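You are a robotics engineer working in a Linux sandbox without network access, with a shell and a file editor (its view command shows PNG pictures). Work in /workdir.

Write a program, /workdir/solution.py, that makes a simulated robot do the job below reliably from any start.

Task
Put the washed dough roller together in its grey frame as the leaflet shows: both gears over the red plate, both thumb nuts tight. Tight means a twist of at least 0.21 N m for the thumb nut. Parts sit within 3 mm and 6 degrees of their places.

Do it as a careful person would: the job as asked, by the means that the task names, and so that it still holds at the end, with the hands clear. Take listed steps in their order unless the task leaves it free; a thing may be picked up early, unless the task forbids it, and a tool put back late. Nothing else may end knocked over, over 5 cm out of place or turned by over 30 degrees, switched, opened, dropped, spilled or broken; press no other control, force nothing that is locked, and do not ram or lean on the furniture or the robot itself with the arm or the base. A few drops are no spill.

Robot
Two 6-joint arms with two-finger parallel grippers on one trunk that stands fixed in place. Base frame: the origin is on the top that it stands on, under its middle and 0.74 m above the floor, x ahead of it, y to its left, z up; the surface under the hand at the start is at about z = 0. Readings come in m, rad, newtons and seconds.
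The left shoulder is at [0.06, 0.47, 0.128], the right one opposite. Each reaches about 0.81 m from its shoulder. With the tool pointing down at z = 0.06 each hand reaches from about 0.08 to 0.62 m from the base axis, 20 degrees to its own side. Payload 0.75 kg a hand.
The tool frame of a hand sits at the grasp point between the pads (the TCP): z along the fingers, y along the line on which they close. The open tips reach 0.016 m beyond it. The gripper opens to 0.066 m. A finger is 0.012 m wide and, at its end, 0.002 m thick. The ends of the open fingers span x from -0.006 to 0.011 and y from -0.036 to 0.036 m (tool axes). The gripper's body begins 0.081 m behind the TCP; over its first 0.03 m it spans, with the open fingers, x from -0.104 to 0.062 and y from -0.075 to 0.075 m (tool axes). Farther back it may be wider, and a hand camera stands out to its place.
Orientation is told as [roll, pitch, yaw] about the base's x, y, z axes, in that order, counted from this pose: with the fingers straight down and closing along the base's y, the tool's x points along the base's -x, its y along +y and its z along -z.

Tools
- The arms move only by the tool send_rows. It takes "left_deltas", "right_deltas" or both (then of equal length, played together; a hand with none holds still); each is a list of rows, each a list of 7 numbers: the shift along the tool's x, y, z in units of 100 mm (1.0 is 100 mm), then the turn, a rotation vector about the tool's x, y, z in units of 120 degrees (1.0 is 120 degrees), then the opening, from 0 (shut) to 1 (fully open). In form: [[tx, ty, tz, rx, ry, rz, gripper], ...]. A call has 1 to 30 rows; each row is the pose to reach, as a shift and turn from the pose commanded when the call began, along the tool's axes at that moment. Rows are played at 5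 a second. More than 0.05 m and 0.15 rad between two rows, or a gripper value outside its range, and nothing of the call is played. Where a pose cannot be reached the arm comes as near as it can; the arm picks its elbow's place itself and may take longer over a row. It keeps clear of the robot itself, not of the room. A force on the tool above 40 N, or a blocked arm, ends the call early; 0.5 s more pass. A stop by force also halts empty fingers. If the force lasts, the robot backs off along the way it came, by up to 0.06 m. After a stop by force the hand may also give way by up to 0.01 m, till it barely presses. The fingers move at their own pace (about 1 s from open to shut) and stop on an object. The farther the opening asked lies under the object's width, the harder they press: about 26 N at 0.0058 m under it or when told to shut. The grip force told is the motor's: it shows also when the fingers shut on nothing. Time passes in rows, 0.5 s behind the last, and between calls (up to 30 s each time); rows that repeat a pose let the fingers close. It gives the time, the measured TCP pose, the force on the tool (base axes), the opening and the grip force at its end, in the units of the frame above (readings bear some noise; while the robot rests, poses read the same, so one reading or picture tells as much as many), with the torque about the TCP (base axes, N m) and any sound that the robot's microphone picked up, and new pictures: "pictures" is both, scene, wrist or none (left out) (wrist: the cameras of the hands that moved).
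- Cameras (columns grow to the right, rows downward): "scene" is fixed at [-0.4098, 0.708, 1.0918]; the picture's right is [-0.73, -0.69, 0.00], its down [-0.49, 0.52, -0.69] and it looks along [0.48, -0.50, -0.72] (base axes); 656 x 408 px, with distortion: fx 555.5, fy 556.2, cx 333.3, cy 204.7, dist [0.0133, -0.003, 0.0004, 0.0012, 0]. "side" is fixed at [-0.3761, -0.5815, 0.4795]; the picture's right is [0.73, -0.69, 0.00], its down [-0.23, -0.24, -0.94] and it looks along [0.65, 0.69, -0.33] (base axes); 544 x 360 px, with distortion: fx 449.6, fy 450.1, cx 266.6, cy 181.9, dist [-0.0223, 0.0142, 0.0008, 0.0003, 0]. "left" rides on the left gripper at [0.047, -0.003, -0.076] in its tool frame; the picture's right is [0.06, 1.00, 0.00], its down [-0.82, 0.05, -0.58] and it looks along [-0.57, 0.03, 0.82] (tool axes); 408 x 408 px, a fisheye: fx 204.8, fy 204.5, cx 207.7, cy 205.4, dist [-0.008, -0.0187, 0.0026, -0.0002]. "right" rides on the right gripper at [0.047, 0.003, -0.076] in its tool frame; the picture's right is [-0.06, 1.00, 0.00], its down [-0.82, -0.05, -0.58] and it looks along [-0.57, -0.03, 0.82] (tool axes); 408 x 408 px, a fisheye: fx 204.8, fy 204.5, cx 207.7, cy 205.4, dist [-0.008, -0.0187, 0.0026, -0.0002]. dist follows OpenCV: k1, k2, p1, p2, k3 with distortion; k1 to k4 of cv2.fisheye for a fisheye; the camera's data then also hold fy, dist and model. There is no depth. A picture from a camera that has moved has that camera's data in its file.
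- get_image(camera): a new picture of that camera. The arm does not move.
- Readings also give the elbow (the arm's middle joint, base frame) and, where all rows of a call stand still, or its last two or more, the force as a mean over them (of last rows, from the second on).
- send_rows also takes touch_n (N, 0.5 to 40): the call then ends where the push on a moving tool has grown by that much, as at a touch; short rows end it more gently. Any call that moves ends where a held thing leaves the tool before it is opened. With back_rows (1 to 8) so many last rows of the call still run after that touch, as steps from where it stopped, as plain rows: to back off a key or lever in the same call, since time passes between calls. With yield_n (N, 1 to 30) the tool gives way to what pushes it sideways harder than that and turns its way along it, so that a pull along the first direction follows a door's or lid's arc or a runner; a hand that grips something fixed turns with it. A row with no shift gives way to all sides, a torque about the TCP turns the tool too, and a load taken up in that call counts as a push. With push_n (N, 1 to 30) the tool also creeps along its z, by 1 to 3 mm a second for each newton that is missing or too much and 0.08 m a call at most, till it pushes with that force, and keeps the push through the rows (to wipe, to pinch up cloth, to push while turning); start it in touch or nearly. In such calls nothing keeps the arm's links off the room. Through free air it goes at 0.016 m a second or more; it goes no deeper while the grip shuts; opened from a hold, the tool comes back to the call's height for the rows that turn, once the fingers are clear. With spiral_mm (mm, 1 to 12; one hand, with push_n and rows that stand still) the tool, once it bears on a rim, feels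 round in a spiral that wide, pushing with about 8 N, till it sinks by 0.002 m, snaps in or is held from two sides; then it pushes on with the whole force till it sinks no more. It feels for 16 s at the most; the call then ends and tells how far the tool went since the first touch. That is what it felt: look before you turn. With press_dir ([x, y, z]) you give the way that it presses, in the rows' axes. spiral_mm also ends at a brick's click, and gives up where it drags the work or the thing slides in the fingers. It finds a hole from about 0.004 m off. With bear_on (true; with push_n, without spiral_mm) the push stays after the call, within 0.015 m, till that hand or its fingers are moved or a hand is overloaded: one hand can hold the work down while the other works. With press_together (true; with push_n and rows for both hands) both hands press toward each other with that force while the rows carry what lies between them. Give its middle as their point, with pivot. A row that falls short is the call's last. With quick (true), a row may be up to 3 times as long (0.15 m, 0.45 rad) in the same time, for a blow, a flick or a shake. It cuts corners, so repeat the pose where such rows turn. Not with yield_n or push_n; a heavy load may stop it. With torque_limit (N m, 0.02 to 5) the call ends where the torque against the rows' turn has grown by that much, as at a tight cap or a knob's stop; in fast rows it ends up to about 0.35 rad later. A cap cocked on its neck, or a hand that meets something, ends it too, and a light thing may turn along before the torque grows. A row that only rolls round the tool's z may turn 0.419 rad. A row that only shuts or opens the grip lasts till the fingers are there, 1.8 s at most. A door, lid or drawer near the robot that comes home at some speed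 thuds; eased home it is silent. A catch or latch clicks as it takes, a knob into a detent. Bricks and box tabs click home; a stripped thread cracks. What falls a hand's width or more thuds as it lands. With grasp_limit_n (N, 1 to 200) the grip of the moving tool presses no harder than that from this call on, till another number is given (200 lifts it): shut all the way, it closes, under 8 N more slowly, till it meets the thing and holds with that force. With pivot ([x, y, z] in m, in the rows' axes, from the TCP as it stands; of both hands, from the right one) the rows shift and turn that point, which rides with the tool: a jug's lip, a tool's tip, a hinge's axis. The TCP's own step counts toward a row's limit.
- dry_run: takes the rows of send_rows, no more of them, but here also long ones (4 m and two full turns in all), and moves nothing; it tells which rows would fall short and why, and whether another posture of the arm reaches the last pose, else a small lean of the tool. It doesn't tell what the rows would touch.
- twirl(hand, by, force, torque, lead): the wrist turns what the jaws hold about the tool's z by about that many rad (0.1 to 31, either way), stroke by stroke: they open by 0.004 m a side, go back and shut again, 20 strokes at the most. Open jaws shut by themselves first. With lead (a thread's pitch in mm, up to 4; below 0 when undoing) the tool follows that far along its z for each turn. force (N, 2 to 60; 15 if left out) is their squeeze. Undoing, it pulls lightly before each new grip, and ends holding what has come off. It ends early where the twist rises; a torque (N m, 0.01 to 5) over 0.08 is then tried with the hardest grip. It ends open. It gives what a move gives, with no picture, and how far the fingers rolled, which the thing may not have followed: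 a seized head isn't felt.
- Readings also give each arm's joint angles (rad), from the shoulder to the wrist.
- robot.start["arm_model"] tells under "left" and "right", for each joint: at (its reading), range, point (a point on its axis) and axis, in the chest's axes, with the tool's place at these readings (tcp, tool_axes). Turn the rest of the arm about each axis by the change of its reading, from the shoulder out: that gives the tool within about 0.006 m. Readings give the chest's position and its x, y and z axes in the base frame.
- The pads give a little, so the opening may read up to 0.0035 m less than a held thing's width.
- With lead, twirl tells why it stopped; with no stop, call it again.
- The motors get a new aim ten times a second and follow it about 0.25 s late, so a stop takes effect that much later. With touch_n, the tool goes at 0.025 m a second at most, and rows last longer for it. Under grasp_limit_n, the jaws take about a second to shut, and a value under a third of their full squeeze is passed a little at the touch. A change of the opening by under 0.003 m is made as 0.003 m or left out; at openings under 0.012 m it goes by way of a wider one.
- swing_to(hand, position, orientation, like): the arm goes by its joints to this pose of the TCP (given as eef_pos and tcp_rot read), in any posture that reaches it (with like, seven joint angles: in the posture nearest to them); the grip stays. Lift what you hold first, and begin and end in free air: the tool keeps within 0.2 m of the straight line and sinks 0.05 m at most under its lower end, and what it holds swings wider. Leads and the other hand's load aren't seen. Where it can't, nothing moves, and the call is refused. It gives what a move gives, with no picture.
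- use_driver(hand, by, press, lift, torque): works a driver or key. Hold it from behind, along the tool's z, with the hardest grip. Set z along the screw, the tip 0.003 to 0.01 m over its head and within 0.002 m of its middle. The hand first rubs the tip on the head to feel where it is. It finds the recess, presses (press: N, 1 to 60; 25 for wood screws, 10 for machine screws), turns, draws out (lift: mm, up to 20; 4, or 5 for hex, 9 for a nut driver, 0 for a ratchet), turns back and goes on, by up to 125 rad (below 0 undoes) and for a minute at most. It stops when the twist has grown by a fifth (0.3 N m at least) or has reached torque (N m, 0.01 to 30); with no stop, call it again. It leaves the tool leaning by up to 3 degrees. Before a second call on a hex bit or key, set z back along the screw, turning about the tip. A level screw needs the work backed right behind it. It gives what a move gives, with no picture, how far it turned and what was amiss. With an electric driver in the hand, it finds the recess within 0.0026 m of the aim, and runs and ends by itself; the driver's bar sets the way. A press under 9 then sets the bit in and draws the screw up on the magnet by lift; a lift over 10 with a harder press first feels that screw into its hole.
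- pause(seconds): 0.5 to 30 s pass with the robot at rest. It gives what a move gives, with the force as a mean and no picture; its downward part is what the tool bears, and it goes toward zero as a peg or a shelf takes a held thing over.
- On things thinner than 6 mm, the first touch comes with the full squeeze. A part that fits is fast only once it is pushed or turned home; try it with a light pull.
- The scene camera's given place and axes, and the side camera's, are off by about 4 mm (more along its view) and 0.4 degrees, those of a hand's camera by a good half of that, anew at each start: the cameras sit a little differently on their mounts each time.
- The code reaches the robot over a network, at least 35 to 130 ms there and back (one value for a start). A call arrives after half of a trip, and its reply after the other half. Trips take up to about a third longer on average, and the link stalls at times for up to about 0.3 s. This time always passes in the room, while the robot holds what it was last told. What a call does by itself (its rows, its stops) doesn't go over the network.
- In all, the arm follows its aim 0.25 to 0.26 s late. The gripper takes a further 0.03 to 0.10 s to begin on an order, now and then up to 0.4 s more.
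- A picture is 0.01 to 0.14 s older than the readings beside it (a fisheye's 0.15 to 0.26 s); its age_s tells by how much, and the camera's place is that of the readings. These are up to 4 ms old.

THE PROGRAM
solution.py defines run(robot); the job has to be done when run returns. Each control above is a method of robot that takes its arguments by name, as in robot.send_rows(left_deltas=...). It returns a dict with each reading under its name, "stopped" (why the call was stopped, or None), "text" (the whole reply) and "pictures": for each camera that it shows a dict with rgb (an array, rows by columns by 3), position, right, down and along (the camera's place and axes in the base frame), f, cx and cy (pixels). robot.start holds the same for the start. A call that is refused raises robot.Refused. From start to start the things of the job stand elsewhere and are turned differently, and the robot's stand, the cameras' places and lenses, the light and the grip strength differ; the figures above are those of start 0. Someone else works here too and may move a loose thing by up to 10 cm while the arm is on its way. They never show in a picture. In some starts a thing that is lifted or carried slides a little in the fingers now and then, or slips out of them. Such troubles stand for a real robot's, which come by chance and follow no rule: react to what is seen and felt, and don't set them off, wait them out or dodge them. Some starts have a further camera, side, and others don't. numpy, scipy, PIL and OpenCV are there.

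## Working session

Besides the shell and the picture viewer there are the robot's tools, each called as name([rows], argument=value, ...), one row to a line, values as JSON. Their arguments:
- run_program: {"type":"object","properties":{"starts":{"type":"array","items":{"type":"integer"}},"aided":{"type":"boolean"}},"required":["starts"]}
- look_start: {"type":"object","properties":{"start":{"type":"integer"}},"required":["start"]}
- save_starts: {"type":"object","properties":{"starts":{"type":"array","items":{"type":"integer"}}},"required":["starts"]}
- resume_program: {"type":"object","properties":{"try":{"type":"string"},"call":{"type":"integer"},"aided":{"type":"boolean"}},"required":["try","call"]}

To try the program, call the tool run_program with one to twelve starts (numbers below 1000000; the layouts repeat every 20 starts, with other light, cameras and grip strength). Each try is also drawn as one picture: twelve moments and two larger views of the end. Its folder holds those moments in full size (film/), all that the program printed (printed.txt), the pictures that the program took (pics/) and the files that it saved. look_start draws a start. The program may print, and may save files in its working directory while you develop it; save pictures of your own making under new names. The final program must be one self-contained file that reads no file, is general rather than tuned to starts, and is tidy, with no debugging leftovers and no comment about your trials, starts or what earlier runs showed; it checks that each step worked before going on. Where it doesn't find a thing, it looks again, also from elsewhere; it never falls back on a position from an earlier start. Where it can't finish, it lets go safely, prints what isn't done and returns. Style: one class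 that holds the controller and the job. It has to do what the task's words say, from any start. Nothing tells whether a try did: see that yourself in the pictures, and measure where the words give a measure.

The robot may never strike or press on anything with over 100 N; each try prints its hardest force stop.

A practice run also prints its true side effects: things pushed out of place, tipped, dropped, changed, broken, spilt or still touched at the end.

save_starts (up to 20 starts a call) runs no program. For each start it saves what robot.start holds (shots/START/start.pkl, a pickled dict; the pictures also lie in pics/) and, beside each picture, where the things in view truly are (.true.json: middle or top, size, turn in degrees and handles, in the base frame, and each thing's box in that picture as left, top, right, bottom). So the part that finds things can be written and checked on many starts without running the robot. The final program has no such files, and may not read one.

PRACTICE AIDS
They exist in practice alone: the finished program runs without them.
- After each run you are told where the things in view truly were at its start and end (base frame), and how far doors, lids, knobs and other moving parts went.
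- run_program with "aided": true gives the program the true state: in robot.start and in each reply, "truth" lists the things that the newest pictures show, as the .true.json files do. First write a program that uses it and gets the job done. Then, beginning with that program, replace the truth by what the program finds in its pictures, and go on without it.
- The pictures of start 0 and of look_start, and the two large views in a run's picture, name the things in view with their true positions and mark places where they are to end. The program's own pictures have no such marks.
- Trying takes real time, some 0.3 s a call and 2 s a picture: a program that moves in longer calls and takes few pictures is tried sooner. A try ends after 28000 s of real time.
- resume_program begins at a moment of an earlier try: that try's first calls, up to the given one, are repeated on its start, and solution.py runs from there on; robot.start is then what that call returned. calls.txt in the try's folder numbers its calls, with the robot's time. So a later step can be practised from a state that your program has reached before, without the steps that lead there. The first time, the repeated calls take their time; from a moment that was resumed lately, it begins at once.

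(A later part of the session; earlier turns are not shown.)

```bash
cd /workdir && cat src/d_arms.py src/e_job.py
```

```text
# ---------------------------------------------------------------- the arms

JOINTS = [0, 1, 3, 4, 5, 6]
JOINT_LOW = np.array([-2.8, -1.6, 0.0, -2.4, 0.35, -2.95])
JOINT_HIGH = np.array([2.8, 1.15, 2.7, 2.4, 2.12, 2.95])
LEAST_BEND = 0.36
# About how far the hand moves when a joint turns by one radian.
JOINT_SWEEP = np.array([0.5, 0.5, 0.3, 0.2, 0.2, 0.1])
# What the readings may be off by: joint zeros; sag of shoulder, elbow and wrist; the camera's mount.
ERROR_SPREAD = np.array([18, 10, 8, 40, 30, 50, 10, 10, 30, 0.4, 0.4, 0.7, 3, 3, 3]) * 1e-3
# How far a joint's aim leads the joint: a constant, by its load, by its way, and by both.
LAG = np.array([[0, 0, 3, 0], [6, -44, 16, 0], [0, -17, 10, 0], [0, 0, 4, 0], [0, 0, 4.5, 0], [0, 0, 5, 0]]) * 1e-3
LAG_SPREAD = np.array([[1, 0, 1.5, 0], [5, 12, 4, 6], [4, 12, 3, 6], [1, 30, 2, 0], [1, 30, 2, 0], [1, 0, 2, 0]]) * 1e-3
AIM_SCATTER = np.array([2, 2.5, 3, 3, 3.5, 3]) * 1e-3


def read_tool(reading, name):
    tool = rigid(reading[name + '_eef_pos'])
    tool[:3, :3] = Rotation.from_euler('xyz', reading[name + '_tcp_rot']).as_matrix()
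    return tool @ TOOL_DOWN


def make_arm(start, name):
    model = start['arm_model'][name]
    outward = 1 if name == 'left' else -1
    points = np.vstack([np.array(model['point'])[[1, 3, 5]], model['tcp']]) + start['chest position']
    links = np.diff(points, axis=0)
    heading = turn(Z, -outward * model['at'][0])[:3, 0]
    return Bunch(name=name, outward=outward, shoulder=points[0], lengths=norm(links),
                 crank=np.arctan2(links[0] @ heading, links[0, 2]) - model['at'][1],
                 errors=np.zeros(15), lag=LAG.copy(), lag_doubt=np.array([np.diag(s ** 2) for s in LAG_SPREAD]),
                 aim=None, aim_known=False, grip=1.0, part=None, grasp=None, held=None, parked=False,
                 idle_torques=[])


def true_joints(arm, q, errors):
    sag = np.zeros(6)
    sag[[1, 2, 4]] = errors[6:9]
    return q + errors[:6] + sag * gravity_load(arm, q)


def true_tool(arm, q):
    return forward(arm, true_joints(arm, q, arm.errors))


def true_camera(arm, q, errors):
    return forward(arm, true_joints(arm, q, errors)) @ arm.mount @ rigid(errors[9:12], errors[12:])


def joints_for(arm, tool, roll_near=0.0):
    """The joint readings at which the tool truly has this pose."""
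    q = solve_joints(arm, tool, roll_near)
    return 2 * q - true_joints(arm, q, arm.errors)


def strain(arm, tool):
    """How awkward a tool pose is for the arm; infinite beyond its range."""
    if norm(wrist_offset(arm, tool)) > arm.lengths[:2].sum():
        return np.inf
    q = solve_joints(arm, tool) - arm.errors[:6]
    room, bend = np.minimum(q - JOINT_LOW, JOINT_HIGH - q).min(), q[2] - arm.crank
    if room < 0 or bend < LEAST_BEND:
        return np.inf
    return (max(0, 0.8 - bend) / 0.15) ** 2 + (max(0, 0.25 - room) / 0.1) ** 2


def crowding(tool, opening, things):
    """How tight a spot the hand is in; infinite where it would touch something."""
    points = apply(tool, hand_points(opening))
    gap = min(clearance(points, things, 12 * MM), points[-len(PALM_POINTS):, 2].min() - 8 * MM)
    return np.inf if gap < MM or points[:, 2].min() < MM else (4 - gap / (3 * MM)) ** 2


def lag_terms(arm, q, way):
    load = gravity_load(arm, q, arm.part.kind.mass if arm.part else 0.0)
    return np.c_[np.ones(6), load, way, way * np.abs(load)]


def learn_lag(arm, way):
    """One Kalman step for each joint that was driven in free air."""
    terms = lag_terms(arm, arm.q, way)
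    for joint in np.flatnonzero(way):
        doubt, term = arm.lag_doubt[joint], terms[joint]
        doubt[0, 0] += (0.2 * AIM_SCATTER[joint]) ** 2
        gain = doubt @ term / (term @ doubt @ term + AIM_SCATTER[joint] ** 2)
        miss = arm.aim[joint] - arm.q[joint] - arm.lag[joint] @ term
        arm.lag[joint] += gain * np.clip(miss, -0.012, 0.012)
        doubt -= np.outer(gain, term @ doubt)


def best_nudge(slopes, miss):
    """The joint step that mends a miss best, given that every joint that moves adds its own scatter."""
    best, least = np.zeros(6), miss @ miss
    scatter = (slopes ** 2).sum(0) * AIM_SCATTER ** 2
    for chosen in map(np.array, itertools.product((False, True), repeat=6)):
        columns = slopes * chosen
        step = np.linalg.solve(columns.T @ columns + 400 * np.eye(6), columns.T @ miss)
        cost = np.sum((miss - columns @ step) ** 2) + 0.4 * scatter[chosen].sum() + 0.02 * chosen.sum()
        if cost < least:
            best, least = step, cost
    return best


def hand_pose(position, yaw=0.0, pitch=0.0):
    """A tool pose whose camera faces along the yaw, with the fingers pitched that way."""
    return rigid(position, Z * yaw) @ turn(Y, -pitch) @ TOOL_DOWN


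# ---------------------------------------------------------------- the job

GOOD_MATCH = 0.5
LOOK_HEIGHT = 45 * MM
JAW_ROOM = 14 * MM
ROLL = np.eye(6)[5]
TIGHT, TWIST, TWIST_DOUBT = 0.21, 0.29, 0.03
# Offsets in millimetres at which a part is offered to its seat, one after the other.
OFFERS = [(0, 0), (0, 0), (0.9, 0), (-0.9, 0), (0, 0.9), (0, -0.9)]
SEATED_SLACK = (0.8 * MM, 0.8 * MM, 2 * MM, 2.5 * DEG, 1.5 * DEG, 1 * DEG)
HELD_SLACK = (1.5 * MM, 0.8 * MM, 1.5 * MM, 1.2 * DEG, 1.5 * DEG, 1.2 * DEG)
# Ways to start or end a journey: how far up, how far away from the frame, and how far the arm leans back.
CLIMBS = [(0, 0, 0), (0.02, 0, 0), (0.04, 0, 0), (0.04, 0.015, 0), (0, 0, 0.15), (0.07, 0, 0), (0.07, 0.03, 0),
          (0.04, 0, 0.2), (0.11, 0, 0), (0.11, 0.04, 0), (0, 0, 0.45), (0.08, 0.03, 0.25), (0.14, 0.04, 0.3)]
# Places from which an arm looks round: x, y toward its own side, z, yaw toward the other side, pitch.
FIRST_LOOKS = [(0.29, 0.09, 0.27, 0, 0), (0.25, 0.13, 0.26, 90, 0), (0.27, 0.09, 0.26, 0, 28)]
LATER_LOOKS = [(0.17, 0.11, 0.23, -30, 0), (0.22, 0.27, 0.19, 75, 10), (0.22, 0.31, 0.22, 0, 0),
               (0.37, 0.27, 0.19, 110, 5), (0.43, 0.32, 0.22, 0, 22), (0.38, 0.11, 0.24, 20, 8)]


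def is_home(offset, share=1.0):
    """Whether a measured shift and turn from a seat lie safely within a share of what is allowed."""
    return norm(offset[:3]) < share * 2.7 * MM and norm(offset[3:]) < share * 5 * DEG


class Assembler:
    """Controls both arms and puts the dough roller together."""

    def __init__(self, robot):
        self.robot = robot
        self.arms = [make_arm(robot.start, name) for name in ('right', 'left')]
        self.frame = self.leaflet = self.rest = None
        self.loose, self.seated, self.sightings, self.barred, self.tumbled = [], [], [], [], set()
        self.take_reading(robot.start)
        for arm in self.arms:
            arm.aim = arm.q
            self.find_mount(arm, robot.start)

    # ------------------------------------------------------------ talking to the robot

    def take_reading(self, reply):
        for arm in self.arms:
            roll = -arm.outward * reply[arm.name + '_joint angles'][6]
            arm.q = solve_joints(arm, read_tool(reply, arm.name), roll)
            arm.tool = true_tool(arm, arm.q)
            arm.width = reply[arm.name + '_gripper_width']
            arm.torque = -forward(arm, arm.q)[:3, 2] @ reply[arm.name + '_torque']

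    def command(self, arm, name, **arguments):
        """Makes a call that moves an arm, and tells whether it ran to its end."""
        reply = getattr(self.robot, name)(**arguments)
        self.take_reading(reply)
        arm.parked = False
        if reply['stopped'] or 'out of reach' in reply['text']:
            log('STOP', name, notes(reply['text']), 'at', arm.tool[:3, 3] / MM, 'w', arm.width / MM)  #D
            arm.aim, arm.aim_known = arm.q + self.lag(arm, arm.q, np.zeros(6)), False
        if arm.part and arm.width < 0.3 * arm.grasp.width:
            raise InterruptedError('the part has slipped out of the fingers')
        return not reply['stopped']

    def lag(self, arm, q, way):
        return (arm.lag * lag_terms(arm, q, way)).sum(1)

    def send(self, arm, aims, pace=0.14):
        """Plays joint aims as rows, with as many rows between them as the row limits call for."""
        rows, last = [], arm.aim
        for aim in aims:
            count = int(np.abs(aim - last).max() / 3) + 1
            while True:
                steps = np.linspace(last, aim, count + 1)
                poses = [forward(arm, q) for q in steps]
                moves = np.array([twist(inverse(a) @ b) for a, b in zip(poses, poses[1:])])
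                excess = max(norm(moves[:, :3]).max() / 0.035, norm(moves[:, 3:]).max() / pace)
                if excess <= 1:
                    break
                count = int(count * excess) + 1
            rows += list(steps[1:])
            last = aim
        rows.append(last)
        batch = int(3.1 / pace)
        for first in range(0, len(rows), batch):
            back = inverse(forward(arm, arm.aim))
            deltas = [[*(twist(back @ forward(arm, q)) / np.repeat([0.1, 120 * DEG], 3)).tolist(), arm.grip]
                      for q in rows[first:first + batch]]
            arm.aim = rows[first:first + batch][-1]
            if not self.command(arm, 'send_rows', **{arm.name + '_deltas': deltas}):
                return False
        return True

    def follow(self, arm, path, free=True):
        """Drives the joints along a path, leading each by the lag that it is known to show."""
        self.regain_aim(arm)
        aims, here, way = [], arm.q, np.zeros(6)
        for q in path:
            moving = np.abs(q - here) > 7e-4
            way, here = np.where(moving, np.sign(q - here), way), np.where(moving, q, here)
            aims.append(here + self.lag(arm, here, way))
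        done = self.send(arm, aims)
        note('move', arm=arm.name, aim=arm.aim, q=arm.q, want=here, way=way, free=free, known=arm.aim_known, part=arm.part and arm.part.kind.name, load=lag_terms(arm, arm.q, way)[:, 1], n=len(path))  #D
        if free and arm.aim_known:
            learn_lag(arm, way)
        return done

    def line(self, arm, goal, step=10 * MM, free=True):
        """Moves the tool straight to a true pose."""
        move = twist(inverse(arm.tool) @ goal)
        count = int(max(norm(move[:3]) / step, norm(move[3:]) / 0.1)) + 1
        return self.follow(arm, [joints_for(arm, between(arm.tool, goal, (k + 1) / count), arm.q[5])
                                 for k in range(count)], free)

    def miss(self, arm, goal, point):
        """What the point of the tool lacks of its place at the goal: shift and turn in the base frame."""
        return np.r_[apply(goal, point) - apply(arm.tool, point), twist(goal @ inverse(arm.tool))[3:]]

    def settle(self, arm, goal, point, slack, tries=8, free=True):
        """Nudges single joints until a point of the tool is within the slack of its place at the goal."""
        for count in range(tries + 1):
            miss = self.miss(arm, goal, point) / slack
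            if np.abs(miss).max() < 1 or count == tries:
                break
            slopes = jacobian(arm, arm.q, apply(forward(arm, arm.q), point)) / np.c_[list(slack)]
            step = best_nudge(slopes, miss)
            if not step.any():
                step = best_nudge(slopes, 4 * miss) / 4
            if not self.follow(arm, [arm.q + step], free):
                break
        log('  settle', count, self.miss(arm, goal, point) / ([MM] * 3 + [DEG] * 3))  #D
        return np.abs(miss).max() < 1

    def set_jaws(self, arm, opening):
        """Opens or shuts the jaws with every joint eased off."""
        self.follow(arm, [arm.q])
        arm.grip = float(np.clip(opening / FULL_OPENING, 0, 1))
        self.send(arm, [arm.aim, arm.aim])

    def regain_aim(self, arm):
        """After a stop the commanded pose is unknown; a swing on the spot sets it anew."""
        if not arm.aim_known:
            aim = arm.q + self.lag(arm, arm.q, np.zeros(6))
            tool = forward(arm, aim) @ TOOL_DOWN
            like = np.insert(aim * [-arm.outward, 1, 1, -arm.outward, 1, -arm.outward], 2, 0)
            arm.aim, arm.aim_known = aim, True
            try:
                self.command(arm, 'swing_to', hand=arm.name, position=tool[:3, 3].tolist(), like=like.tolist(),
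                             orientation=Rotation.from_matrix(tool[:3, :3]).as_euler('xyz').tolist())
            except self.robot.Refused:
                log('! swing refused', traceback.format_exc()[-200:])  #D
                arm.aim, arm.aim_known = arm.q, False

    # ------------------------------------------------------------ getting about

    def fixtures(self, without=None):
        """The frame with what is seated in it, and the leaflet."""
        things = [(FRAME, self.frame), (LEAFLET_STAND, self.leaflet)]
        things += [(part.kind.body, part.pose) for part in self.seated if part is not without]
        return [thing for thing in things if thing[1] is not None]

    def scenery(self, without=None):
        things = [(part.kind.body, part.pose) for part in self.loose if part is not without]
        return self.fixtures(without) + things + [(REST, self.rest)] * (self.rest is not None)

    def bounds(self):
        return [(WALL, self.leaflet)] * (self.leaflet is not None) + [(ROBOT_FEET, np.eye(4))]

    def obstacles(self, without=None):
        return self.scenery(without) + self.bounds()

    def climbs(self, arm, q):
        """Ways up from some joints, as lists of joints, lowest first: straight, slanting outward, leaning back."""
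        tool = forward(arm, q)
        outward = unit((tool - (np.eye(4) if self.frame is None else self.frame))[:3, 3] * [1, 1, 0])
        for up, out, lean in CLIMBS:
            shifts = np.linspace(np.zeros(3), Z * up + outward * out, int(up / 0.02) + 1)
            steps = [solve_joints(arm, rigid(shift) @ tool, q[5]) for shift in shifts]
            steps.append(steps[-1] + lean * np.array([0, -1, 0, 0, 0.6, 0]))
            low = JOINT_LOW + np.eye(6)[2] * (arm.crank + LEAST_BEND)
            yield list(np.clip(steps, np.minimum(low, q), np.maximum(JOINT_HIGH, q)))

    def route(self, arm, end):
        """Joints along the lowest way to the joints `end` that keeps clear of everything."""
        points = hand_points(arm.width)[::3]
        if arm.part:
            points = np.vstack([points, apply(arm.held, arm.part.kind.skin)])
        things, floor = self.obstacles(), 0.045 if self.leaflet is not None else 0.18

        def room(q):
            tool = forward(arm, q + arm.errors[:6])
            placed = apply(tool, points)
            return min(clearance(placed, things), placed[:, 2].min() - floor), tool[:3, 3]

        def lack(path, enough=np.inf):
            """The most that a path lacks of the room wanted, which grows with the distance from its ends."""
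            most = 0.0
            for a, b in zip(path, path[1:]):
                for q in np.linspace(a, b, int(np.abs(b - a) @ JOINT_SWEEP / 0.02) + 2)[1:]:
                    if most < enough:
                        gap, place = room(q)
                        most = max(most, min(0.022, *(g - 2 * MM + 0.2 * norm(place - p) for g, p in ends)) - gap)
            return most

        ends, least, best = [room(arm.q), room(end)], np.inf, None
        ups, downs = ([(lack(path), path) for path in self.climbs(arm, q)] for q in (arm.q, end))
        for i, j in sorted(itertools.product(range(len(CLIMBS)), repeat=2), key=sum):
            (up_lack, up), (down_lack, down) = ups[i], downs[j]
            if max(up_lack, down_lack) < least - MM:
                most = max(up_lack, down_lack, lack([up[-1], down[-1]], least - MM))
                if most < least - MM:
                    least, best = most, up[1:] + down[::-1]
        if least > 4 * MM: log('  route short by', round(least / MM, 1), 'ends', [round(g / MM, 1) for g, p in ends], 'gap', round(min(clearance(apply(forward(arm, q + arm.errors[:6]), points), things) for a, b in zip(best, best[1:]) for q in np.linspace(a, b, 25)) / MM, 1))  #D
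        return best

    def travel(self, arm, goal):
        """Goes through free air to a true tool pose, once the other arm is out of the way."""
        for other in self.arms:
            if other is not arm:
                self.park(other)
        self.go(arm, joints_for(arm, goal))

    def go(self, arm, end):
        for _ in range(3):
            if self.follow(arm, self.route(arm, end)):
                return
            self.line(arm, raised(arm.tool, 0.03), free=False)
        raise RuntimeError('the %s hand is blocked on its way' % arm.name)

    def park(self, arm):
        if not arm.parked:
            self.go(arm, joints_for(arm, hand_pose([0.3, 0.5 * arm.outward, 0.26])))
            arm.parked = True

    # ------------------------------------------------------------ calibration

    def find_mount(self, arm, start):
        """Finds where the hand camera really sits from the fingers in its picture."""
        view = make_view(start['pictures'][arm.name])
        view.pose = arm.told_mount = inverse(read_tool(start, arm.name)) @ view.pose
        found = fit_points(view, lambda motion: finger_lines(arm.width), rigid(view.pose[:3, 3]),
                           [2 * MM] * 3 + [0.003] * 3, (8, 8, 6, 5, 4, 3, 2, 1.5, 1, 1, 0.8, 0.7, 0.7))
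        arm.mount = inverse(found.motion) @ view.pose if found.quality > 0.5 else view.pose
        arm.lens = {key: vars(view)[key] for key in ('fisheye', 'focal', 'centre', 'dist', 'usable')}

    def look(self, arm):
        picture = self.robot.get_image(camera=arm.name)['pictures'][arm.name]
        view = make_view(picture)
        arm.q = view.q = solve_joints(arm, view.pose @ inverse(arm.told_mount), arm.q[5])
        return self.place_view(arm, view)

    def place_view(self, arm, view):
        """Gives a picture that was just taken the true places of its camera and of the fingers."""
        arm.tool, view.pose = true_tool(arm, view.q), true_camera(arm, view.q, arm.errors)
        view.fingers = [(FINGERS[side], arm.tool @ rigid(Y * side * arm.width / 2)) for side in FINGERS]
        view.fingers.append((RAIL, arm.tool))
        return view

    def search_frame(self, view):
        """The frame's fit in a picture from an arm that is not calibrated yet."""
        fits = []
        for _, pixel in blobs(colour_masks(view)['red'])[:3]:
            plate = rigid(at_height(view, pixel, RED_PLATE[2]))
            poses = [plate @ turn(Z, yaw * DEG) @ rigid(-RED_PLATE) for yaw in range(0, 360, 6)]
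            for _, pose, middle in rank(view, FRAME, poses, reach=18, blur=2.5)[:3]:
                fits.append(self.fit_frame(view, slid(view, FRAME, pose, middle), rough=True))
        return max(fits, key=lambda found: found.quality * found.shown ** 0.5, default=None)

    def fit_frame(self, view, pose, hiders=(), rough=False):
        slack, spreads = [4 * MM] * 3 + [0.012] * 3, (5, 4, 3, 2, 1.5, 1.2, 1, 0.8, 0.7)
        if rough:
            slack, spreads = [0.02] * 3 + [0.06] * 3, (9, 8, 7, 6, 5, 4) + spreads
        return fit(view, FRAME, pose, slack, hiders, rigid(view.pose[:3, 3]), spreads)

    def sight_frame(self, arm, view):
        """Adds a view of the frame to the calibration of an arm."""
        known = sum(sighting.arm is arm for sighting in self.sightings)
        found = self.fit_frame(view, self.frame, rough=known < 3) if known else self.search_frame(view)
        log('  sight', arm.name, found and (round(found.quality, 2), round(found.shown, 2), twist(inverse(found.centre) @ found.motion @ found.centre) * 1e3))  #D
        if found: snap('sight', view, [(FRAME, found.pose)])  #D
        if found is None or found.quality < 0.5 or found.shown < 0.4:
            return
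        doubt = np.linalg.inv(found.information + np.eye(6)) + np.diag([0.6 * MM] * 3 + [0.002] * 3) ** 2
        self.sightings.append(Bunch(arm=arm, q=view.q, weight=np.linalg.cholesky(np.linalg.inv(doubt)).T,
                                    before=inverse(found.centre) @ view.pose,
                                    after=inverse(found.pose) @ found.centre))
        if self.frame is None:
            self.frame = found.pose
        self.calibrate()
        self.place_view(arm, view)

    def calibrate(self):
        """Finds the errors of both arms, and the frame's place, that agree best with all sightings."""
        def unpack(values):
            errors = {arm.name: values[15 * k:15 * k + 15] * ERROR_SPREAD for k, arm in enumerate(self.arms)}
            return errors, rigid([*values[30:32] * 0.01, 0], Z * values[32] * 0.03)

        def misses(values):
            errors, frame = unpack(values)
            return np.concatenate([values[:30]] + [
                s.weight @ twist(s.before @ inverse(true_camera(s.arm, s.q, errors[s.arm.name])) @ frame @ s.after)
                for s in self.sightings])

        values = np.r_[np.concatenate([arm.errors / ERROR_SPREAD for arm in self.arms]),
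                       self.frame[:2, 3] / 0.01, np.arctan2(self.frame[1, 0], self.frame[0, 0]) / 0.03]
        for tolerance in (1e3, 10, 3, 3):
            now = misses(values)
            slopes = np.transpose([misses(values + step) - now for step in np.eye(33) * 1e-4]) / 1e-4
            weights = (1 + (now / tolerance) ** 2) ** -0.25
            values -= np.linalg.lstsq(slopes * weights[:, None], now * weights, rcond=None)[0]
        errors, self.frame = unpack(values)
        for arm in self.arms:
            arm.errors = errors[arm.name]
        self.cal_residual = misses(values)[30:].reshape(-1, 6)  #D

    def find_leaflet(self, views):
        """Finds the leaflet, which stands somewhere beyond the frame and faces the robot."""
        poses = [rigid(self.frame[:3, 3] + [x, y, 0], -Z * np.pi / 2)
                 for x in np.arange(0.12, 0.32, 0.008) for y in np.arange(-0.16, 0.17, 0.008)]
        scores = {id(pose): 0.0 for pose in poses}
        for view in views:
            for score, pose, _ in rank(view, LEAFLET, poses, [(FRAME, self.frame)], blur=2.5, alike=True):
                scores[id(pose)] += score
        pose = max(poses, key=lambda pose: scores[id(pose)])
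        fits = [fit(view, LEAFLET, pose, (0.01, 0.01, MM, 0.002, 0.002, 0.04), [(FRAME, self.frame)],
                    spreads=(6, 5, 4, 3, 2, 1.5, 1, 1)) for view in views]
        best = max(fits, key=lambda found: found.quality * found.shown)
        log('leaflet', twist(best.pose) * 1e3, [(round(f.quality, 2), round(f.shown, 2)) for f in fits])  #D
        if best.quality > 0.4:
            self.leaflet = best.pose
```

```bash
cd /workdir && cat src/f_track.py src/g_plan.py
```

```text
    # ------------------------------------------------------------ keeping track of the loose parts

    def wanting(self, kind):
        return len(kind.seats) - sum(part.kind is kind for part in self.seated)

    def unlist(self, part):
        self.loose = [other for other in self.loose if other is not part]
        self.seated = [other for other in self.seated if other is not part]

    def notice(self, view, far=0.42, sought=None):
        """Brings the list of loose parts up to date with a picture. Returns the pose of the part sought."""
        eye, seen = view.pose[:3, 3], None
        for part in list(self.loose):
            span, hiders = norm(part.pose[:3, 3] - eye), self.scenery(part)
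            if part is sought or span < far and visible_edges(view, part.kind.shape, part.pose, hiders)[1] > 0.7:
                found = refind(view, part.kind, part.pose, hiders)
                if found.score > GOOD_MATCH or part is sought and found.quality > 0.65:
                    if span < part.span + 0.03 or part is sought:
                        part.pose, part.span = grounded(view, part.kind.shape, found.pose), span
                        part.score = max(found.score, GOOD_MATCH)
                    if part is sought:
                        seen = found.pose
                elif part is sought or found.area > 60 and found.filled < 0.3 and found.quality < 0.55:
                    log('  unlist', part.kind.name, part.pose[:2, 3] / MM, round(found.quality, 2), round(found.filled, 2), round(found.score, 2))  #D
                    self.unlist(part)
        for colour in ('brass', 'green', 'blue', 'black'):
            known = [(shape, pose) for shape, pose in self.scenery() if shape is not REST]
            for area, pixel in blobs(colour_masks(view)[colour] & ~widened(silhouette(view, known), 2)):
                place = at_height(view, pixel, 0.015)
                if norm(place - eye) < far and clearance(place[None], self.bounds()) > 0:
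                    self.add_part(view, colour, area, pixel)
        rollers = [part.pose for part in self.loose if part.kind.handwheel is not None and part.pose[2, 3] > 0.029]
        if len(rollers) == 2 and abs(norm(rollers[0][:3, 3] - rollers[1][:3, 3]) - 0.09) < 0.01:
            middle = between(*rollers, 0.5)
            self.rest = rigid(middle[:3, 3] * [1, 1, 0], Z * np.arctan2(middle[1, 0], middle[0, 0]))
        snap('notice', view, [(part.kind.shape, part.pose) for part in self.loose], self.fixtures())  #D
        return seen

    def add_part(self, view, colour, area, pixel):
        """Lists the part that a patch of colour turns out to be, in place of poorer finds at that spot."""
        matches = [(identify(view, kind, area, pixel, self.scenery(),
                             [kind.laid] + kind.rests * (kind.name in self.tumbled)), kind)
                   for kind in STEPS if kind.colour == colour and self.wanting(kind)]
        matches = [(found, kind) for found, kind in matches if found and found.score > GOOD_MATCH and found.shown > 0.6]
        if not matches:
            return
        found, kind = max(matches, key=lambda pair: pair[0].score)
        part = Bunch(kind=kind, pose=grounded(view, kind.shape, found.pose), score=found.score,
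                     span=norm(found.pose[:3, 3] - view.pose[:3, 3]))
        skin = apply(part.pose, kind.skin)
        rivals = [other for other in self.loose if clearance(skin, [(other.kind.body, other.pose)]) < -1.4 * MM]
        if clearance(skin, [(FRAME, self.frame)]) > -3.5 * MM and all(
                other.kind is kind or other.score < part.score for other in rivals):
            for other in rivals:
                self.unlist(other)
            self.loose.append(part)

    def look_from(self, arm, x, y, z, yaw, pitch):
        """The view from one of an arm's looking places, or None if the hand can't go there."""
        tool = hand_pose([x, y * arm.outward, z], -arm.outward * yaw * DEG, pitch * DEG)
        if strain(arm, tool) < np.inf and clearance(apply(tool, hand_points(arm.width)), self.obstacles()) > 0.025:
            self.travel(arm, tool)
            return self.look(arm)
        return None

    def vantages(self, arm, part):
        """Tool poses from which a part and its height show well, best first."""
        shape, hiders, things = part.kind.shape, self.scenery(part), self.obstacles()
        middle, ranking = apply(part.pose, shape.centre), []
        for yaw, pitch in itertools.product(range(0, 360, 45), (-15, 0, 15)):
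            for span in (0.14, 0.18, 0.23):
                tool = hand_pose(middle, yaw * DEG, pitch * DEG)
                tool[:3, 3] -= apply(tool @ arm.mount, Z * span) - middle
                cost = strain(arm, tool)
                if cost < 12 and clearance(apply(tool, hand_points(FULL_OPENING)[::2]), things) > 0.014:
                    view = Bunch(pose=tool @ arm.mount, fingers=[], **arm.lens)
                    index, share = visible_edges(view, shape, part.pose, hiders, 80)
                    points = apply(part.pose, shape.points[index])
                    pixels, normals = edge_pixels(view, points, shape.along[index] @ part.pose[:3, :3].T)
                    shifts = ((project(view, points + Z * MM) - pixels) * normals).sum(1)
                    ranking.append((share ** 2 * (shifts @ shifts) / (len(index) + 1) / (1 + cost / 20), tool))
                    break
        return [tool for _, tool in sorted(ranking, key=lambda entry: -entry[0])]

    def search(self, kind):
        """Looks over the table again, until all parts of a kind that are still wanted have been seen."""
        self.loose = [part for part in self.loose if part.kind is not kind]
        for arm, place in itertools.product(sorted(self.arms, key=lambda arm: arm.parked), LATER_LOOKS + FIRST_LOOKS):
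            view = self.look_from(arm, *place)
            if view is not None:
                self.notice(view)
            if sum(part.kind is kind and part.score > 0.6 for part in self.loose) >= self.wanting(kind):
                break

    def survey(self):
        """Calibrates both arms on the frame and lists all that lies on the table."""
        if self.frame is not None: return  #D
        for arm in self.arms:
            views = []
            for place in FIRST_LOOKS + LATER_LOOKS:
                view = self.look_from(arm, *place) if self.leaflet is not None or place[0] < 0.3 else None
                if view is None:
                    continue
                self.sight_frame(arm, view)
                if sum(sighting.arm is arm for sighting in self.sightings) < 3:
                    views.append(view)
                    continue
                if self.leaflet is None:
                    for earlier in views:
                        earlier.pose = true_camera(arm, earlier.q, arm.errors)
                    self.find_leaflet(views + [view])
                self.notice(view)
            if sum(sighting.arm is arm for sighting in self.sightings) < 3:
                raise RuntimeError('the frame was not found')
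        report_survey(self)  #D

    # ------------------------------------------------------------ planning

    def ways_to_hold(self, kind, pose, things, rise, among=None, drops=(0.0,)):
        """For each arm and grasp that suits a part at a pose: its cost, the part's turn and its drop."""
        ways = {}
        for arm, (index, grasp) in itertools.product(self.arms, enumerate(kind.grasps)):
            key = arm.name, index
            for count, alike in enumerate(kind.alike if among is None or key in among else ()):
                tool = pose @ alike @ grasp.tool
                if tool[2, 2] > -np.cos(61 * DEG):
                    continue
                cost = (max(strain(arm, tool), strain(arm, raised(tool, rise))) + kind.lean_cost * count
                        + 5 * (1 + tool[2, 2]))
                for drop, room in itertools.product(drops, (JAW_ROOM, JAW_ROOM / 2)):
                    least = ways[key].cost if key in ways else np.inf
                    total = cost + drop / (4 * MM) + 3 * (room < JAW_ROOM)
                    if total < least:
                        total += crowding(raised(tool, drop), min(grasp.width + room, FULL_OPENING), things)
                    if total < least:
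                        ways[key] = Bunch(arm=arm, grasp=grasp, cost=total, alike=alike, drop=drop, room=room)
        return ways

    def best_pair(self, picks, places):
        """The cheapest grasp that serves at both ends of a move."""
        plans = [Bunch(pick=picks[key], place=places[key], spot=None,
                       cost=picks[key].cost + places[key].cost + picks[key].grasp.cost)
                 for key in picks if key in places]
        return min(plans, key=lambda plan: plan.cost, default=None)

    def free_spots(self, part, rests):
        """For places on the table, handiest first, the poses in which a part has room there."""
        things, used = self.obstacles(part) + self.barred, []
        poses = [pose for rest in rests for pose in headings(part.kind, rest, 30)]
        spots = [np.array([x, y, 0]) for x in np.arange(0.1, 0.5, 0.02) for y in np.arange(-0.36, 0.37, 0.02)]
        room = [clearance(spot + cylinder(20, 5, 30) * MM, things, 0.07) for spot in spots]
        remote = [max(norm(spot[:2] - arm.shoulder[:2]) for arm in self.arms) for spot in spots]
        for k in np.argsort(np.subtract(remote, np.multiply(room, 3))):
            if room[k] > 0.012 and all(norm(spots[k] - spot) > 0.05 for spot in used):
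                placed = [rigid(spots[k] - apply(pose, part.kind.shape.centre) * [1, 1, 0]) @ pose for pose in poses]
                placed = [pose for pose in placed if clearance(apply(pose, part.kind.skin[::2]), things) > 0.014]
                if placed:
                    used.append(spots[k])
                    yield placed

    def relay(self, part, picks, places):
        """A move to a spot from which the part can go straight to its seat, or where it lies more upright."""
        def slant(pose):
            return min(np.arccos(np.clip((pose @ alike)[2, 2], -1, 1)) for alike in kind.alike)

        kind, things, best = part.kind, self.obstacles(part), None
        rests = [rest for rest in kind.rests if rest is kind.rests[0] or slant(rest) < slant(part.pose) - 0.5]
        for count, poses in enumerate(itertools.islice(self.free_spots(part, rests), 14)):
            if best and count >= (3 if best.cost < 18 or slant(part.pose) > 0.5 else 7):
                break
            for pose in poses:
                there = self.ways_to_hold(kind, pose, things, LOOK_HEIGHT, picks.keys() | places.keys())
                plan, onward = self.best_pair(picks, there), self.best_pair(there, places)
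                if plan and (onward or slant(pose) < slant(part.pose) - 0.5):
                    plan.spot, plan.cost = pose, plan.cost + min(onward.cost if onward else 99, 30 + 20 * slant(pose))
                    if best is None or plan.cost < best.cost:
                        best = plan
        return best

    def make_room(self, part):
        """A move that takes away a neighbour which keeps the hands from a part."""
        for other in sorted(self.loose, key=lambda other: norm(other.pose[:3, 3] - part.pose[:3, 3]))[1:5]:
            things = [thing for thing in self.obstacles(part) if thing[1] is not other.pose]
            if self.ways_to_hold(part.kind, part.pose, things, self.headroom(part)):
                picks = self.ways_to_hold(other.kind, other.pose, self.obstacles(other), self.headroom(other))
                plan = self.relay(other, picks, picks)
                if plan:
                    plan.part = other
                    log('PLAN room', other.kind.name, other.pose[:3, 3] / MM, 'via', plan.spot[:2, 3] / MM)  #D
                    return plan
        return None

    def headroom(self, part):
        """How far a part has to rise to be clear of what is around it."""
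        skin = apply(part.pose, part.kind.skin)
        beside_frame = clearance(skin * [1, 1, 0] + Z * 0.004, [(FRAME, self.frame)]) < 0
        return max(LOOK_HEIGHT, 0.15 - skin[:, 2].min()) if beside_frame else LOOK_HEIGHT

    def plan(self, kind):
        """The next move for a kind of part: straight to a seat if that is easy, else to a better spot."""
        seats = [seat for seat in kind.seats if not any(part.seat is seat for part in self.seated)]
        parts = sorted((part for part in self.loose if part.kind is kind), key=lambda part: -part.score)[:len(seats)]
        picks = [self.ways_to_hold(kind, part.pose, self.obstacles(part), self.headroom(part)) for part in parts]
        seating = {(arm.name, index) for arm in self.arms for index, grasp in enumerate(kind.grasps) if grasp.seats}
        fixed = self.fixtures() + self.bounds()
        places = [self.ways_to_hold(kind, self.frame @ seat, fixed, kind.hover, seating, kind.drops) for seat in seats]
        direct = {(p, s): self.best_pair(picks[p], places[s]) for p in range(len(parts)) for s in range(len(seats))}
        costs = {key: min(plan.cost, 60) if plan else 60 for key, plan in direct.items()}
        for p, s in sorted(costs, key=lambda key: (costs[key] + costs.get((1 - key[0], 1 - key[1]), 0), costs[key])):
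            plan = direct[p, s]
            if costs[p, s] > 24 and picks[p]:
                other = self.relay(parts[p], picks[p], places[s])
                if other and other.cost + 10 < (plan.cost if plan else np.inf):
                    plan = other
            if plan:
                plan.part, plan.seat = parts[p], seats[s]
                log('PLAN', kind.name, plan.pick.arm.name, 'from', parts[p].pose[:3, 3] / MM, 'to', seats[s][:2, 3] / MM, 'via', None if plan.spot is None else (plan.spot[:2, 3] / MM, plan.spot[2, :3]), 'cost %.1f=%.1f+%.1f+%.1f' % (plan.cost, plan.pick.cost, plan.place.cost, plan.pick.grasp.cost), 'tilt', round(np.degrees(np.arccos(-(parts[p].pose @ plan.pick.alike @ plan.pick.grasp.tool)[2, 2]))), 'drop', plan.place.drop / MM)  #D
                return plan
        log('NO PLAN', kind.name, len(parts), [len(p) for p in picks], [len(p) for p in places])  #D
        return next(filter(None, (self.make_room(part) for part, ways in zip(parts, picks) if not ways)), None)
```

```bash
cd /workdir && cat src/h_act.py
```

```text
    # ------------------------------------------------------------ picking up and putting down

    def see_held(self, arm, view, hiders):
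        """Measures how the part lies in the hand, where it may have slid."""
        kind, pinch = arm.part.kind, arm.tool @ rigid(PINCH)
        pose = arm.tool @ arm.held
        found = match(view, kind, pose, HELD_SLACK, hiders, pinch, spreads=(3, 2.5, 2, 1.5, 1.2, 1, 0.8, 0.8))
        slides = [about(pinch, rigid([x * MM, 0, z * MM], Y * tilt * DEG)) @ pose
                  for x in range(-6, 7, 3) for z in range(-3, 13, 3) for tilt in range(-20, 21, 5)]
        for _, guess, _ in rank(view, kind.shape, slides, hiders, blur=2.5, alike=True)[:3]:
            other = match(view, kind, guess, HELD_SLACK, hiders, pinch, spreads=(4, 3, 2, 1.5, 1.2, 1, 0.8, 0.8))
            if other.quality > found.quality + 0.04:
                found = other
        found.motion = found.pose @ inverse(pose)  #D
        log('  held', round(found.quality, 2), round(found.filled, 2), round(found.shown, 2), twist(inverse(pinch) @ found.motion @ pinch) / ([MM] * 3 + [DEG] * 3), 'w', arm.width / MM)  #D
        snap('held', view, [(kind.shape, found.pose)])  #D
        if found.quality > 0.45:
            arm.held = inverse(arm.tool) @ found.pose
        return found.quality > 0.45

    def grip(self, part, way, pose, rise):
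        """Comes down on a part at a pose and shuts the jaws on it. Tells whether they hold it."""
        arm, grasp = way.arm, way.grasp
        goal = pose @ way.alike @ grasp.tool
        arm.grip = min(1.0, (grasp.width + way.room) / FULL_OPENING)
        self.line(arm, raised(goal, rise * 0.8))
        if self.line(arm, raised(goal, 5 * MM)):
            self.settle(arm, goal, PINCH, [1.5 * MM] * 2 + [1.2 * MM] + [1.5 * DEG] * 3, 5)
        if norm(self.miss(arm, goal, PINCH)[:3]) < 5 * MM:
            self.set_jaws(arm, 0)
            log('  gripped', arm.width / MM, self.miss(arm, goal, PINCH) / ([MM] * 3 + [DEG] * 3))  #D
            if 0.5 * grasp.width < arm.width and -6 * MM < arm.width - grasp.width < 3 * MM:
                self.unlist(part)
                shift = (inverse(arm.tool) @ goal)[:3, 3] * [1, 0, 1]
                arm.part, arm.grasp, arm.held = part, grasp, rigid(shift) @ inverse(grasp.tool)
                return True
            self.set_jaws(arm, max(arm.width, grasp.width) + way.room)
        log('! no grip', self.miss(arm, goal, PINCH) / ([MM] * 3 + [DEG] * 3))  #D
        self.line(arm, raised(arm.tool, rise), free=False)
        return False

    def pick_up(self, part, way):
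        """Looks at the part from close by, grips it, lifts it and measures it in the hand."""
        arm, expected, rise = way.arm, part.pose, self.headroom(part)
        arm.grip = 1.0
        self.travel(arm, raised(expected @ way.alike @ way.grasp.tool, rise))
        pose = self.notice(self.look(arm), 0.26, part)
        log('  close look', round(part.score, 2), twist(inverse(expected) @ part.pose) / ([MM] * 3 + [DEG] * 3), 'z', pose is not None and round(pose[2, 3] / MM, 1))  #D
        opening = min(way.grasp.width + way.room, FULL_OPENING)
        if pose is None or crowding(part.pose @ way.alike @ way.grasp.tool, opening, self.obstacles(part)) == np.inf:
            return False
        if not self.grip(part, way, pose, rise):
            return False
        self.line(arm, raised(arm.tool, rise), free=rise == LOOK_HEIGHT)
        self.see_held(arm, self.look(arm), self.scenery())
        return True

    def let_go(self, arm, room, rise):
        """Opens the jaws a little and draws the hand up."""
        part, arm.part = arm.part, None
        part.pose = arm.tool @ arm.held
        self.set_jaws(arm, arm.width + room + 2 * MM)
        self.line(arm, raised(arm.tool, rise))
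        return part

    def set_down(self, arm, pose):
        """Stands the held part on the table."""
        self.travel(arm, raised(pose @ inverse(arm.held), LOOK_HEIGHT))
        self.see_held(arm, self.look(arm), self.scenery())
        goal = pose @ inverse(arm.held)
        self.line(arm, raised(goal, 8 * MM))
        self.line(arm, raised(goal, -5 * MM), 3 * MM, free=False)
        log('  set down', self.miss(arm, goal, PINCH) / ([MM] * 3 + [DEG] * 3))  #D
        if self.height(arm, goal) > 8 * MM:
            self.barred.append((arm.part.kind.body, pose))
            self.line(arm, raised(arm.tool, LOOK_HEIGHT))
            return self.put_aside(arm)
        part = self.let_go(arm, JAW_ROOM, LOOK_HEIGHT)
        part.pose, part.span = pose, 0.3
        if part.kind.handwheel is not None or pose[2, 2] < 0.9:
            self.tumbled.add(part.kind.name)
        return self.loose.append(part)

    def put_aside(self, arm):
        """Stands the held part on any free spot that the hand can reach as it holds it."""
        kind, things = arm.part.kind, self.obstacles()
        for poses in itertools.islice(self.free_spots(arm.part, kind.rests), 30):
            for pose in (pose @ alike for pose in poses for alike in kind.alike):
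                tool = pose @ inverse(arm.held)
                if strain(arm, raised(tool, LOOK_HEIGHT)) + crowding(tool, arm.width + JAW_ROOM, things) < 15:
                    return self.set_down(arm, pose)
        raise RuntimeError('there is no room to put the %s down' % kind.name)

    # ------------------------------------------------------------ setting in

    def frame_in(self, view, hiders):
        """The frame's pose as a picture shows it."""
        found = self.fit_frame(view, self.frame, [thing for thing in hiders if thing[0] is not FRAME])
        log('  frame', round(found.quality, 2), round(found.shown, 2), twist(inverse(self.frame) @ found.pose) / ([MM] * 3 + [DEG] * 3))  #D
        return found.pose if found.quality > 0.45 else self.frame

    def aim_at_seat(self, arm, seat):
        """The tool pose that seats the held part, from one picture of both the part and the frame."""
        view = self.look(arm)
        self.see_held(arm, view, self.fixtures())
        frame = self.frame_in(view, self.scenery() + [(arm.part.kind.body, arm.tool @ arm.held)])
        snap('seat', view, [(FRAME, frame), (arm.part.kind.shape, arm.tool @ arm.held)], self.scenery())  #D
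        return frame @ seat @ inverse(arm.held)

    def height(self, arm, goal):
        """How far the held part is above its seat."""
        return -self.miss(arm, goal, arm.held[:3, 3])[2]

    def can_seat(self, arm, seat):
        """Whether the hand can take the part to its seat the way that the part now lies in it."""
        part, goal = arm.part, self.frame @ seat @ inverse(arm.held)
        lowest = raised(goal, part.way.drop + 2 * MM)
        cost = strain(arm, lowest) + strain(arm, raised(goal, part.kind.entry + 12 * MM))
        return cost + crowding(lowest, arm.width + 4 * MM, self.fixtures() + self.bounds()) < np.inf

    def enter(self, arm, seat):
        """Brings the held part into the mouth of its seat. Returns the seating tool pose, or None."""
        kind = arm.part.kind
        for offset in OFFERS:
            goal = self.aim_at_seat(arm, seat)
            offered = rigid(self.frame[:3, :2] @ offset * MM) @ goal
            above = raised(offered, kind.entry + 4 * MM)
            if not self.can_seat(arm, seat) or not self.line(arm, above):
                break
            self.settle(arm, above, arm.held[:3, 3], [0.6 * MM] * 2 + [2 * MM] + [DEG] * 2 + [0.5 * DEG])
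            if norm(self.miss(arm, above, arm.held[:3, 3])[:2]) > 4 * MM:
                break
            self.line(arm, raised(offered, max(kind.entry - 12 * MM, -2 * MM)), 3 * MM, free=False)
            log('  entered', self.miss(arm, goal, arm.held[:3, 3]) / ([MM] * 3 + [DEG] * 3), 'entry', kind.entry / MM)  #D
            if self.height(arm, goal) < (kind.entry - 5 * MM if kind.handwheel is None else kind.entry + 2 * MM):
                return goal
            self.line(arm, raised(goal, kind.entry + 12 * MM), free=False)
        return None

    def press(self, arm, goal, shift):
        """Presses the held part down and sweeps it along the rollers. Returns how far along it has got."""
        def along():
            return -self.miss(arm, goal, arm.held[:3, 3])[:3] @ self.frame[:3, 0]

        sweep = np.linspace(along(), shift, int(abs(shift - along()) / MM) + 2)
        self.follow(arm, [joints_for(arm, rigid(self.frame[:3, 0] * way) @ raised(goal, -3 * MM), arm.q[5])
                          for way in sweep], free=False)
        log('  pressed', shift / MM, self.miss(arm, goal, arm.held[:3, 3]) / ([MM] * 3 + [DEG] * 3))  #D
        return along()

    def bed_roller(self, arm, goal):
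        """Works the held roller down between its blocks and takes it to the middle of its end play."""
        for shift in (-3, 3, -4.5, 4.5):
            if self.height(arm, goal) > 1.5 * MM:
                self.press(arm, goal, shift * MM)
        ends = [self.press(arm, goal, shift * MM) for shift in (-3.2, 3.2)]
        middle = rigid(self.frame[:3, 0] * (np.mean(ends) / 2 - ends[1])) @ raised(arm.tool, 2.5 * MM)
        self.line(arm, raised(middle, MM), free=False)
        self.settle(arm, middle, arm.held[:3, 3], [0.8 * MM, 0.3 * MM, 2.5 * MM] + [DEG] * 3, 12, free=False)

    def lower(self, arm, goal, seat, drop):
        """Takes the held part down its guides, a block leaning away from the roller's collar."""
        outward = np.sign(seat[0, 3])
        if arm.part.kind.entry > 0.02:
            lean = rigid(self.frame[:3, 0] * outward * 1.5 * MM)
            self.line(arm, lean @ raised(goal, max(drop, 9 * MM)), 8 * MM, free=False)
        for shift in (1.5 * outward, 3, -3) * (not drop):
            self.press(arm, goal, shift * MM)
            if self.height(arm, goal) < 1.6 * MM:
                break

    def wind_back(self, arm, goal):
        """Lets go of the nut, rolls the wrist back to its limit and grips the nut again."""
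        goal = goal @ turn(Z, JOINT_LOW[5] - joints_for(arm, goal)[5])
        self.set_jaws(arm, arm.grasp.width + JAW_ROOM)
        astray = norm(self.miss(arm, goal, np.zeros(3))[:2]) > 3 * MM or arm.tool[:3, 2] @ goal[:3, 2] < np.cos(3 * DEG)
        if astray:
            self.line(arm, raised(arm.tool, 20 * MM), free=False)
            self.line(arm, raised(goal, 20 * MM) @ turn(Z, arm.q[5] - JOINT_LOW[5]))
        self.send(arm, [arm.aim + (JOINT_LOW[5] - arm.aim[5]) * ROLL], 0.4)
        if astray:
            self.line(arm, goal)
        self.settle(arm, goal, np.zeros(3), [0.8 * MM] * 2 + [1.3 * MM] + [DEG] * 2 + [5 * DEG], 4)
        self.set_jaws(arm, 0)

    def screw_down(self, arm, goal):
        """Runs the held nut down its stud stroke by stroke, and notes the twist that it took."""
        nut, height = arm.part, self.height(arm, goal)
        arm.part, nut.twist, rise, strained = None, 0.0, 0.0, 0.0
        slide = arm.held @ arm.grasp.tool
        goal, arm.held = goal @ slide, inverse(arm.grasp.tool)
        if norm(slide[:2, 3]) > 1.5 * MM or angle_of(slide) > 3 * DEG:
            self.wind_back(arm, raised(goal, height))
        while nut.twist < TWIST and strained < 3 and height > -5 * MM:
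            if arm.aim[5] > JOINT_HIGH[5] - 0.01 or arm.width < 0.7 * arm.grasp.width or not arm.aim_known:
                self.wind_back(arm, raised(goal, max(height, 0)))
            step = min(JOINT_HIGH[5] - arm.aim[5], 0.06 if rise > 0.05 else 0.3 if height < 3.5 * MM else 1.5)
            if not self.send(arm, [arm.aim + step * ROLL], 0.3) or arm.width < 0.7 * arm.grasp.width:
                strained += 1
                continue
            height -= step * nut.kind.pitch / (2 * np.pi)
            rise = arm.torque - np.median(arm.idle_torques or arm.torque)
            if rise < 0.05:
                arm.idle_torques.append(arm.torque)
            else: log('  rise', round(rise, 3), 'h', round(height / MM, 2), 'w', arm.width / MM, 'q', round(arm.q[5], 2))  #D
            nut.twist, strained = max(nut.twist, rise), strained + step * (rise > 0.12)
        log('  screwed', round(nut.twist, 3), 'base', round(np.median(arm.idle_torques), 3), 'h', round(height / MM, 2), 'strained', round(strained, 2))  #D
        arm.part = nut

    def work_home(self, arm, goal):
        """Takes the part that has entered its seat all the way in, and lets go."""
        part = arm.part
        if part.kind.pitch:
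            self.screw_down(arm, goal)
        elif part.kind.handwheel is not None:
            self.bed_roller(arm, goal)
        else:
            self.lower(arm, goal, part.seat, part.way.drop)
        log('  seated', self.miss(arm, goal, arm.held[:3, 3]) / ([MM] * 3 + [DEG] * 3))  #D
        self.let_go(arm, part.way.room, part.kind.hover - part.way.drop)
        part.pose = self.frame @ part.seat
        self.seated.append(part)

    def rework(self, part, offset):
        """Grips a part again where it sits in the frame, and works it home once more."""
        way, arm = part.way, part.way.arm
        log('! rework', part.kind.name)  #D
        if offset[2, 3] >= way.drop - 3 * MM:
            self.travel(arm, raised(part.pose @ way.alike @ way.grasp.tool, part.kind.hover))
            seat = self.frame_in(self.look(arm), self.scenery()) @ part.seat
            if self.grip(part, way, seat @ offset, part.kind.hover - offset[2, 3]):
                self.work_home(arm, seat @ way.alike @ inverse(arm.held))

    def measure_seated(self, arm, part):
        """The offset of a part from its seat, as up to three views show it; None if it isn't near there."""
        kind, offsets = part.kind, []
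        arm.grip = 1.0
        for tool in self.vantages(arm, part)[:6:2]:
            self.travel(arm, tool)
            view = self.look(arm)
            frame = self.frame_in(view, self.scenery())
            seat = frame @ part.seat
            hiders = [(shape, frame @ inverse(self.frame) @ pose) for shape, pose in self.scenery(part)]
            ranking = rank(view, kind.shape, [raised(seat, z * MM) for z in range(2, 40, 2)], hiders, alike=True)
            found = max((match(view, kind, pose, SEATED_SLACK, hiders) for _, pose, _ in [(0, seat, 0)] + ranking[:2]),
                        key=lambda found: found.score)
            log('  check', kind.name, round(found.quality, 2), round(found.filled, 2), round(found.score, 2), round(found.shown, 2), twist(inverse(seat) @ found.pose) / ([MM] * 3 + [DEG] * 3))  #D
            snap('check', view, [(kind.shape, found.pose)], hiders)  #D
            if found.score > 0.4 and found.quality > 0.55:
                offsets.append(twist(inverse(seat) @ found.pose))
                if is_home(offsets[-1], 0.75):
                    return offsets[-1]
        return np.median(offsets, 0) if offsets else None

    def confirm(self, part):
        """Sees that a part is home. If reworking doesn't get it there, it counts as loose again."""
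        for attempt in range(3):
            offset = self.measure_seated(part.way.arm, part)
            if offset is None:
                self.tumbled.add(part.kind.name)
                log('! absent', part.kind.name)  #D
                return self.unlist(part)
            if is_home(offset) and (not part.kind.pitch or part.twist > TIGHT + TWIST_DOUBT):
                return None
            rollers = [other for other in self.seated if other.kind.handwheel is not None]
            if attempt == 0 and rollers and part.kind is STEPS[2 * len(rollers)] and 3 * MM < offset[2] < 8 * MM:
                self.rework(rollers[-1], np.eye(4))
            elif attempt < 2:
                self.rework(part, rigid(offset[:3], offset[3:]))
        log('! not home', part.kind.name)  #D
        if part.kind.pitch:
            raise RuntimeError('a thumb nut would not tighten in its place')
        self.unlist(part)
        part.pose, part.span = part.pose @ rigid(offset[:3], offset[3:]), 0.3
        return self.loose.append(part)

    def set_in(self, arm, plan):
        """Brings the held part into its seat, lets go and checks it."""
        part, seat, goal = arm.part, plan.seat @ plan.place.alike, None
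        part.seat, part.way = plan.seat, plan.place
        if self.can_seat(arm, seat):
            self.travel(arm, raised(self.frame @ seat @ inverse(arm.held), part.kind.hover))
            checkpoint(self, 'set_in', plan)  #D
            if part.kind.handwheel is not None:
                self.line(arm, raised(self.aim_at_seat(arm, seat), part.kind.entry + 12 * MM))
            goal = self.enter(arm, seat)
        if goal is None:
            log('! put aside', self.can_seat(arm, seat))  #D
            self.put_aside(arm)
        else:
            self.work_home(arm, goal)
            self.confirm(part)

    # ------------------------------------------------------------ the job

    def move(self, plan):
        """Carries out one planned move, and looks where the part went if it slips on the way."""
        try:
            if self.pick_up(plan.part, plan.pick):
                if plan.spot is None:
                    self.set_in(plan.pick.arm, plan)
                else:
                    self.set_down(plan.pick.arm, plan.spot @ plan.place.alike)
        except InterruptedError:
            arm = next(arm for arm in self.arms if arm.part)
            log('SLIP', arm.part.kind.name, (arm.tool @ arm.held)[:3, 3] / MM)  #D
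            checkpoint(self, 'slip', plan)  #D
            self.tumbled.add(arm.part.kind.name)
            arm.part, arm.grip = None, 1.0
            self.line(arm, raised(arm.tool, 0.02))
            self.notice(self.look(arm))

    def fit_all(self, kind):
        """Sets in all parts of a kind."""
        if not self.wanting(kind): return  #D
        for attempt in range(16):
            checkpoint(self, 'plan', None)  #D
            plan = self.plan(kind)
            for search in range(2):
                if plan is None:
                    self.search(kind)
                    self.tumbled.add(kind.name)
                    plan = self.plan(kind)
            if plan is None:
                raise RuntimeError('no %s was found that a hand can take' % kind.name)
            self.move(plan)
            if not self.wanting(kind):
                return
        raise RuntimeError('a %s would not go in' % kind.name)

    def withdraw(self):
        """Puts down whatever is still held and takes both hands away."""
        for arm in self.arms:
            if arm.part:
                with suppress(RuntimeError, InterruptedError, self.robot.Refused):
                    self.put_aside(arm)
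            with suppress(InterruptedError, self.robot.Refused):
                arm.part, arm.grip = None, 1.0
                self.park(arm)

    def run(self):
        try:
            self.survey()
            for kind in STEPS:
                self.fit_all(kind)
        except (RuntimeError, self.robot.Refused) as error:
            print('Not done: %s. Still to set in: %s.' % (
                error, ', '.join(kind.name for kind in STEPS if self.wanting(kind)) or 'nothing'))
            log('GIVE UP', error)  #D
        self.withdraw()


def run(robot):
    Assembler(robot).run()
```

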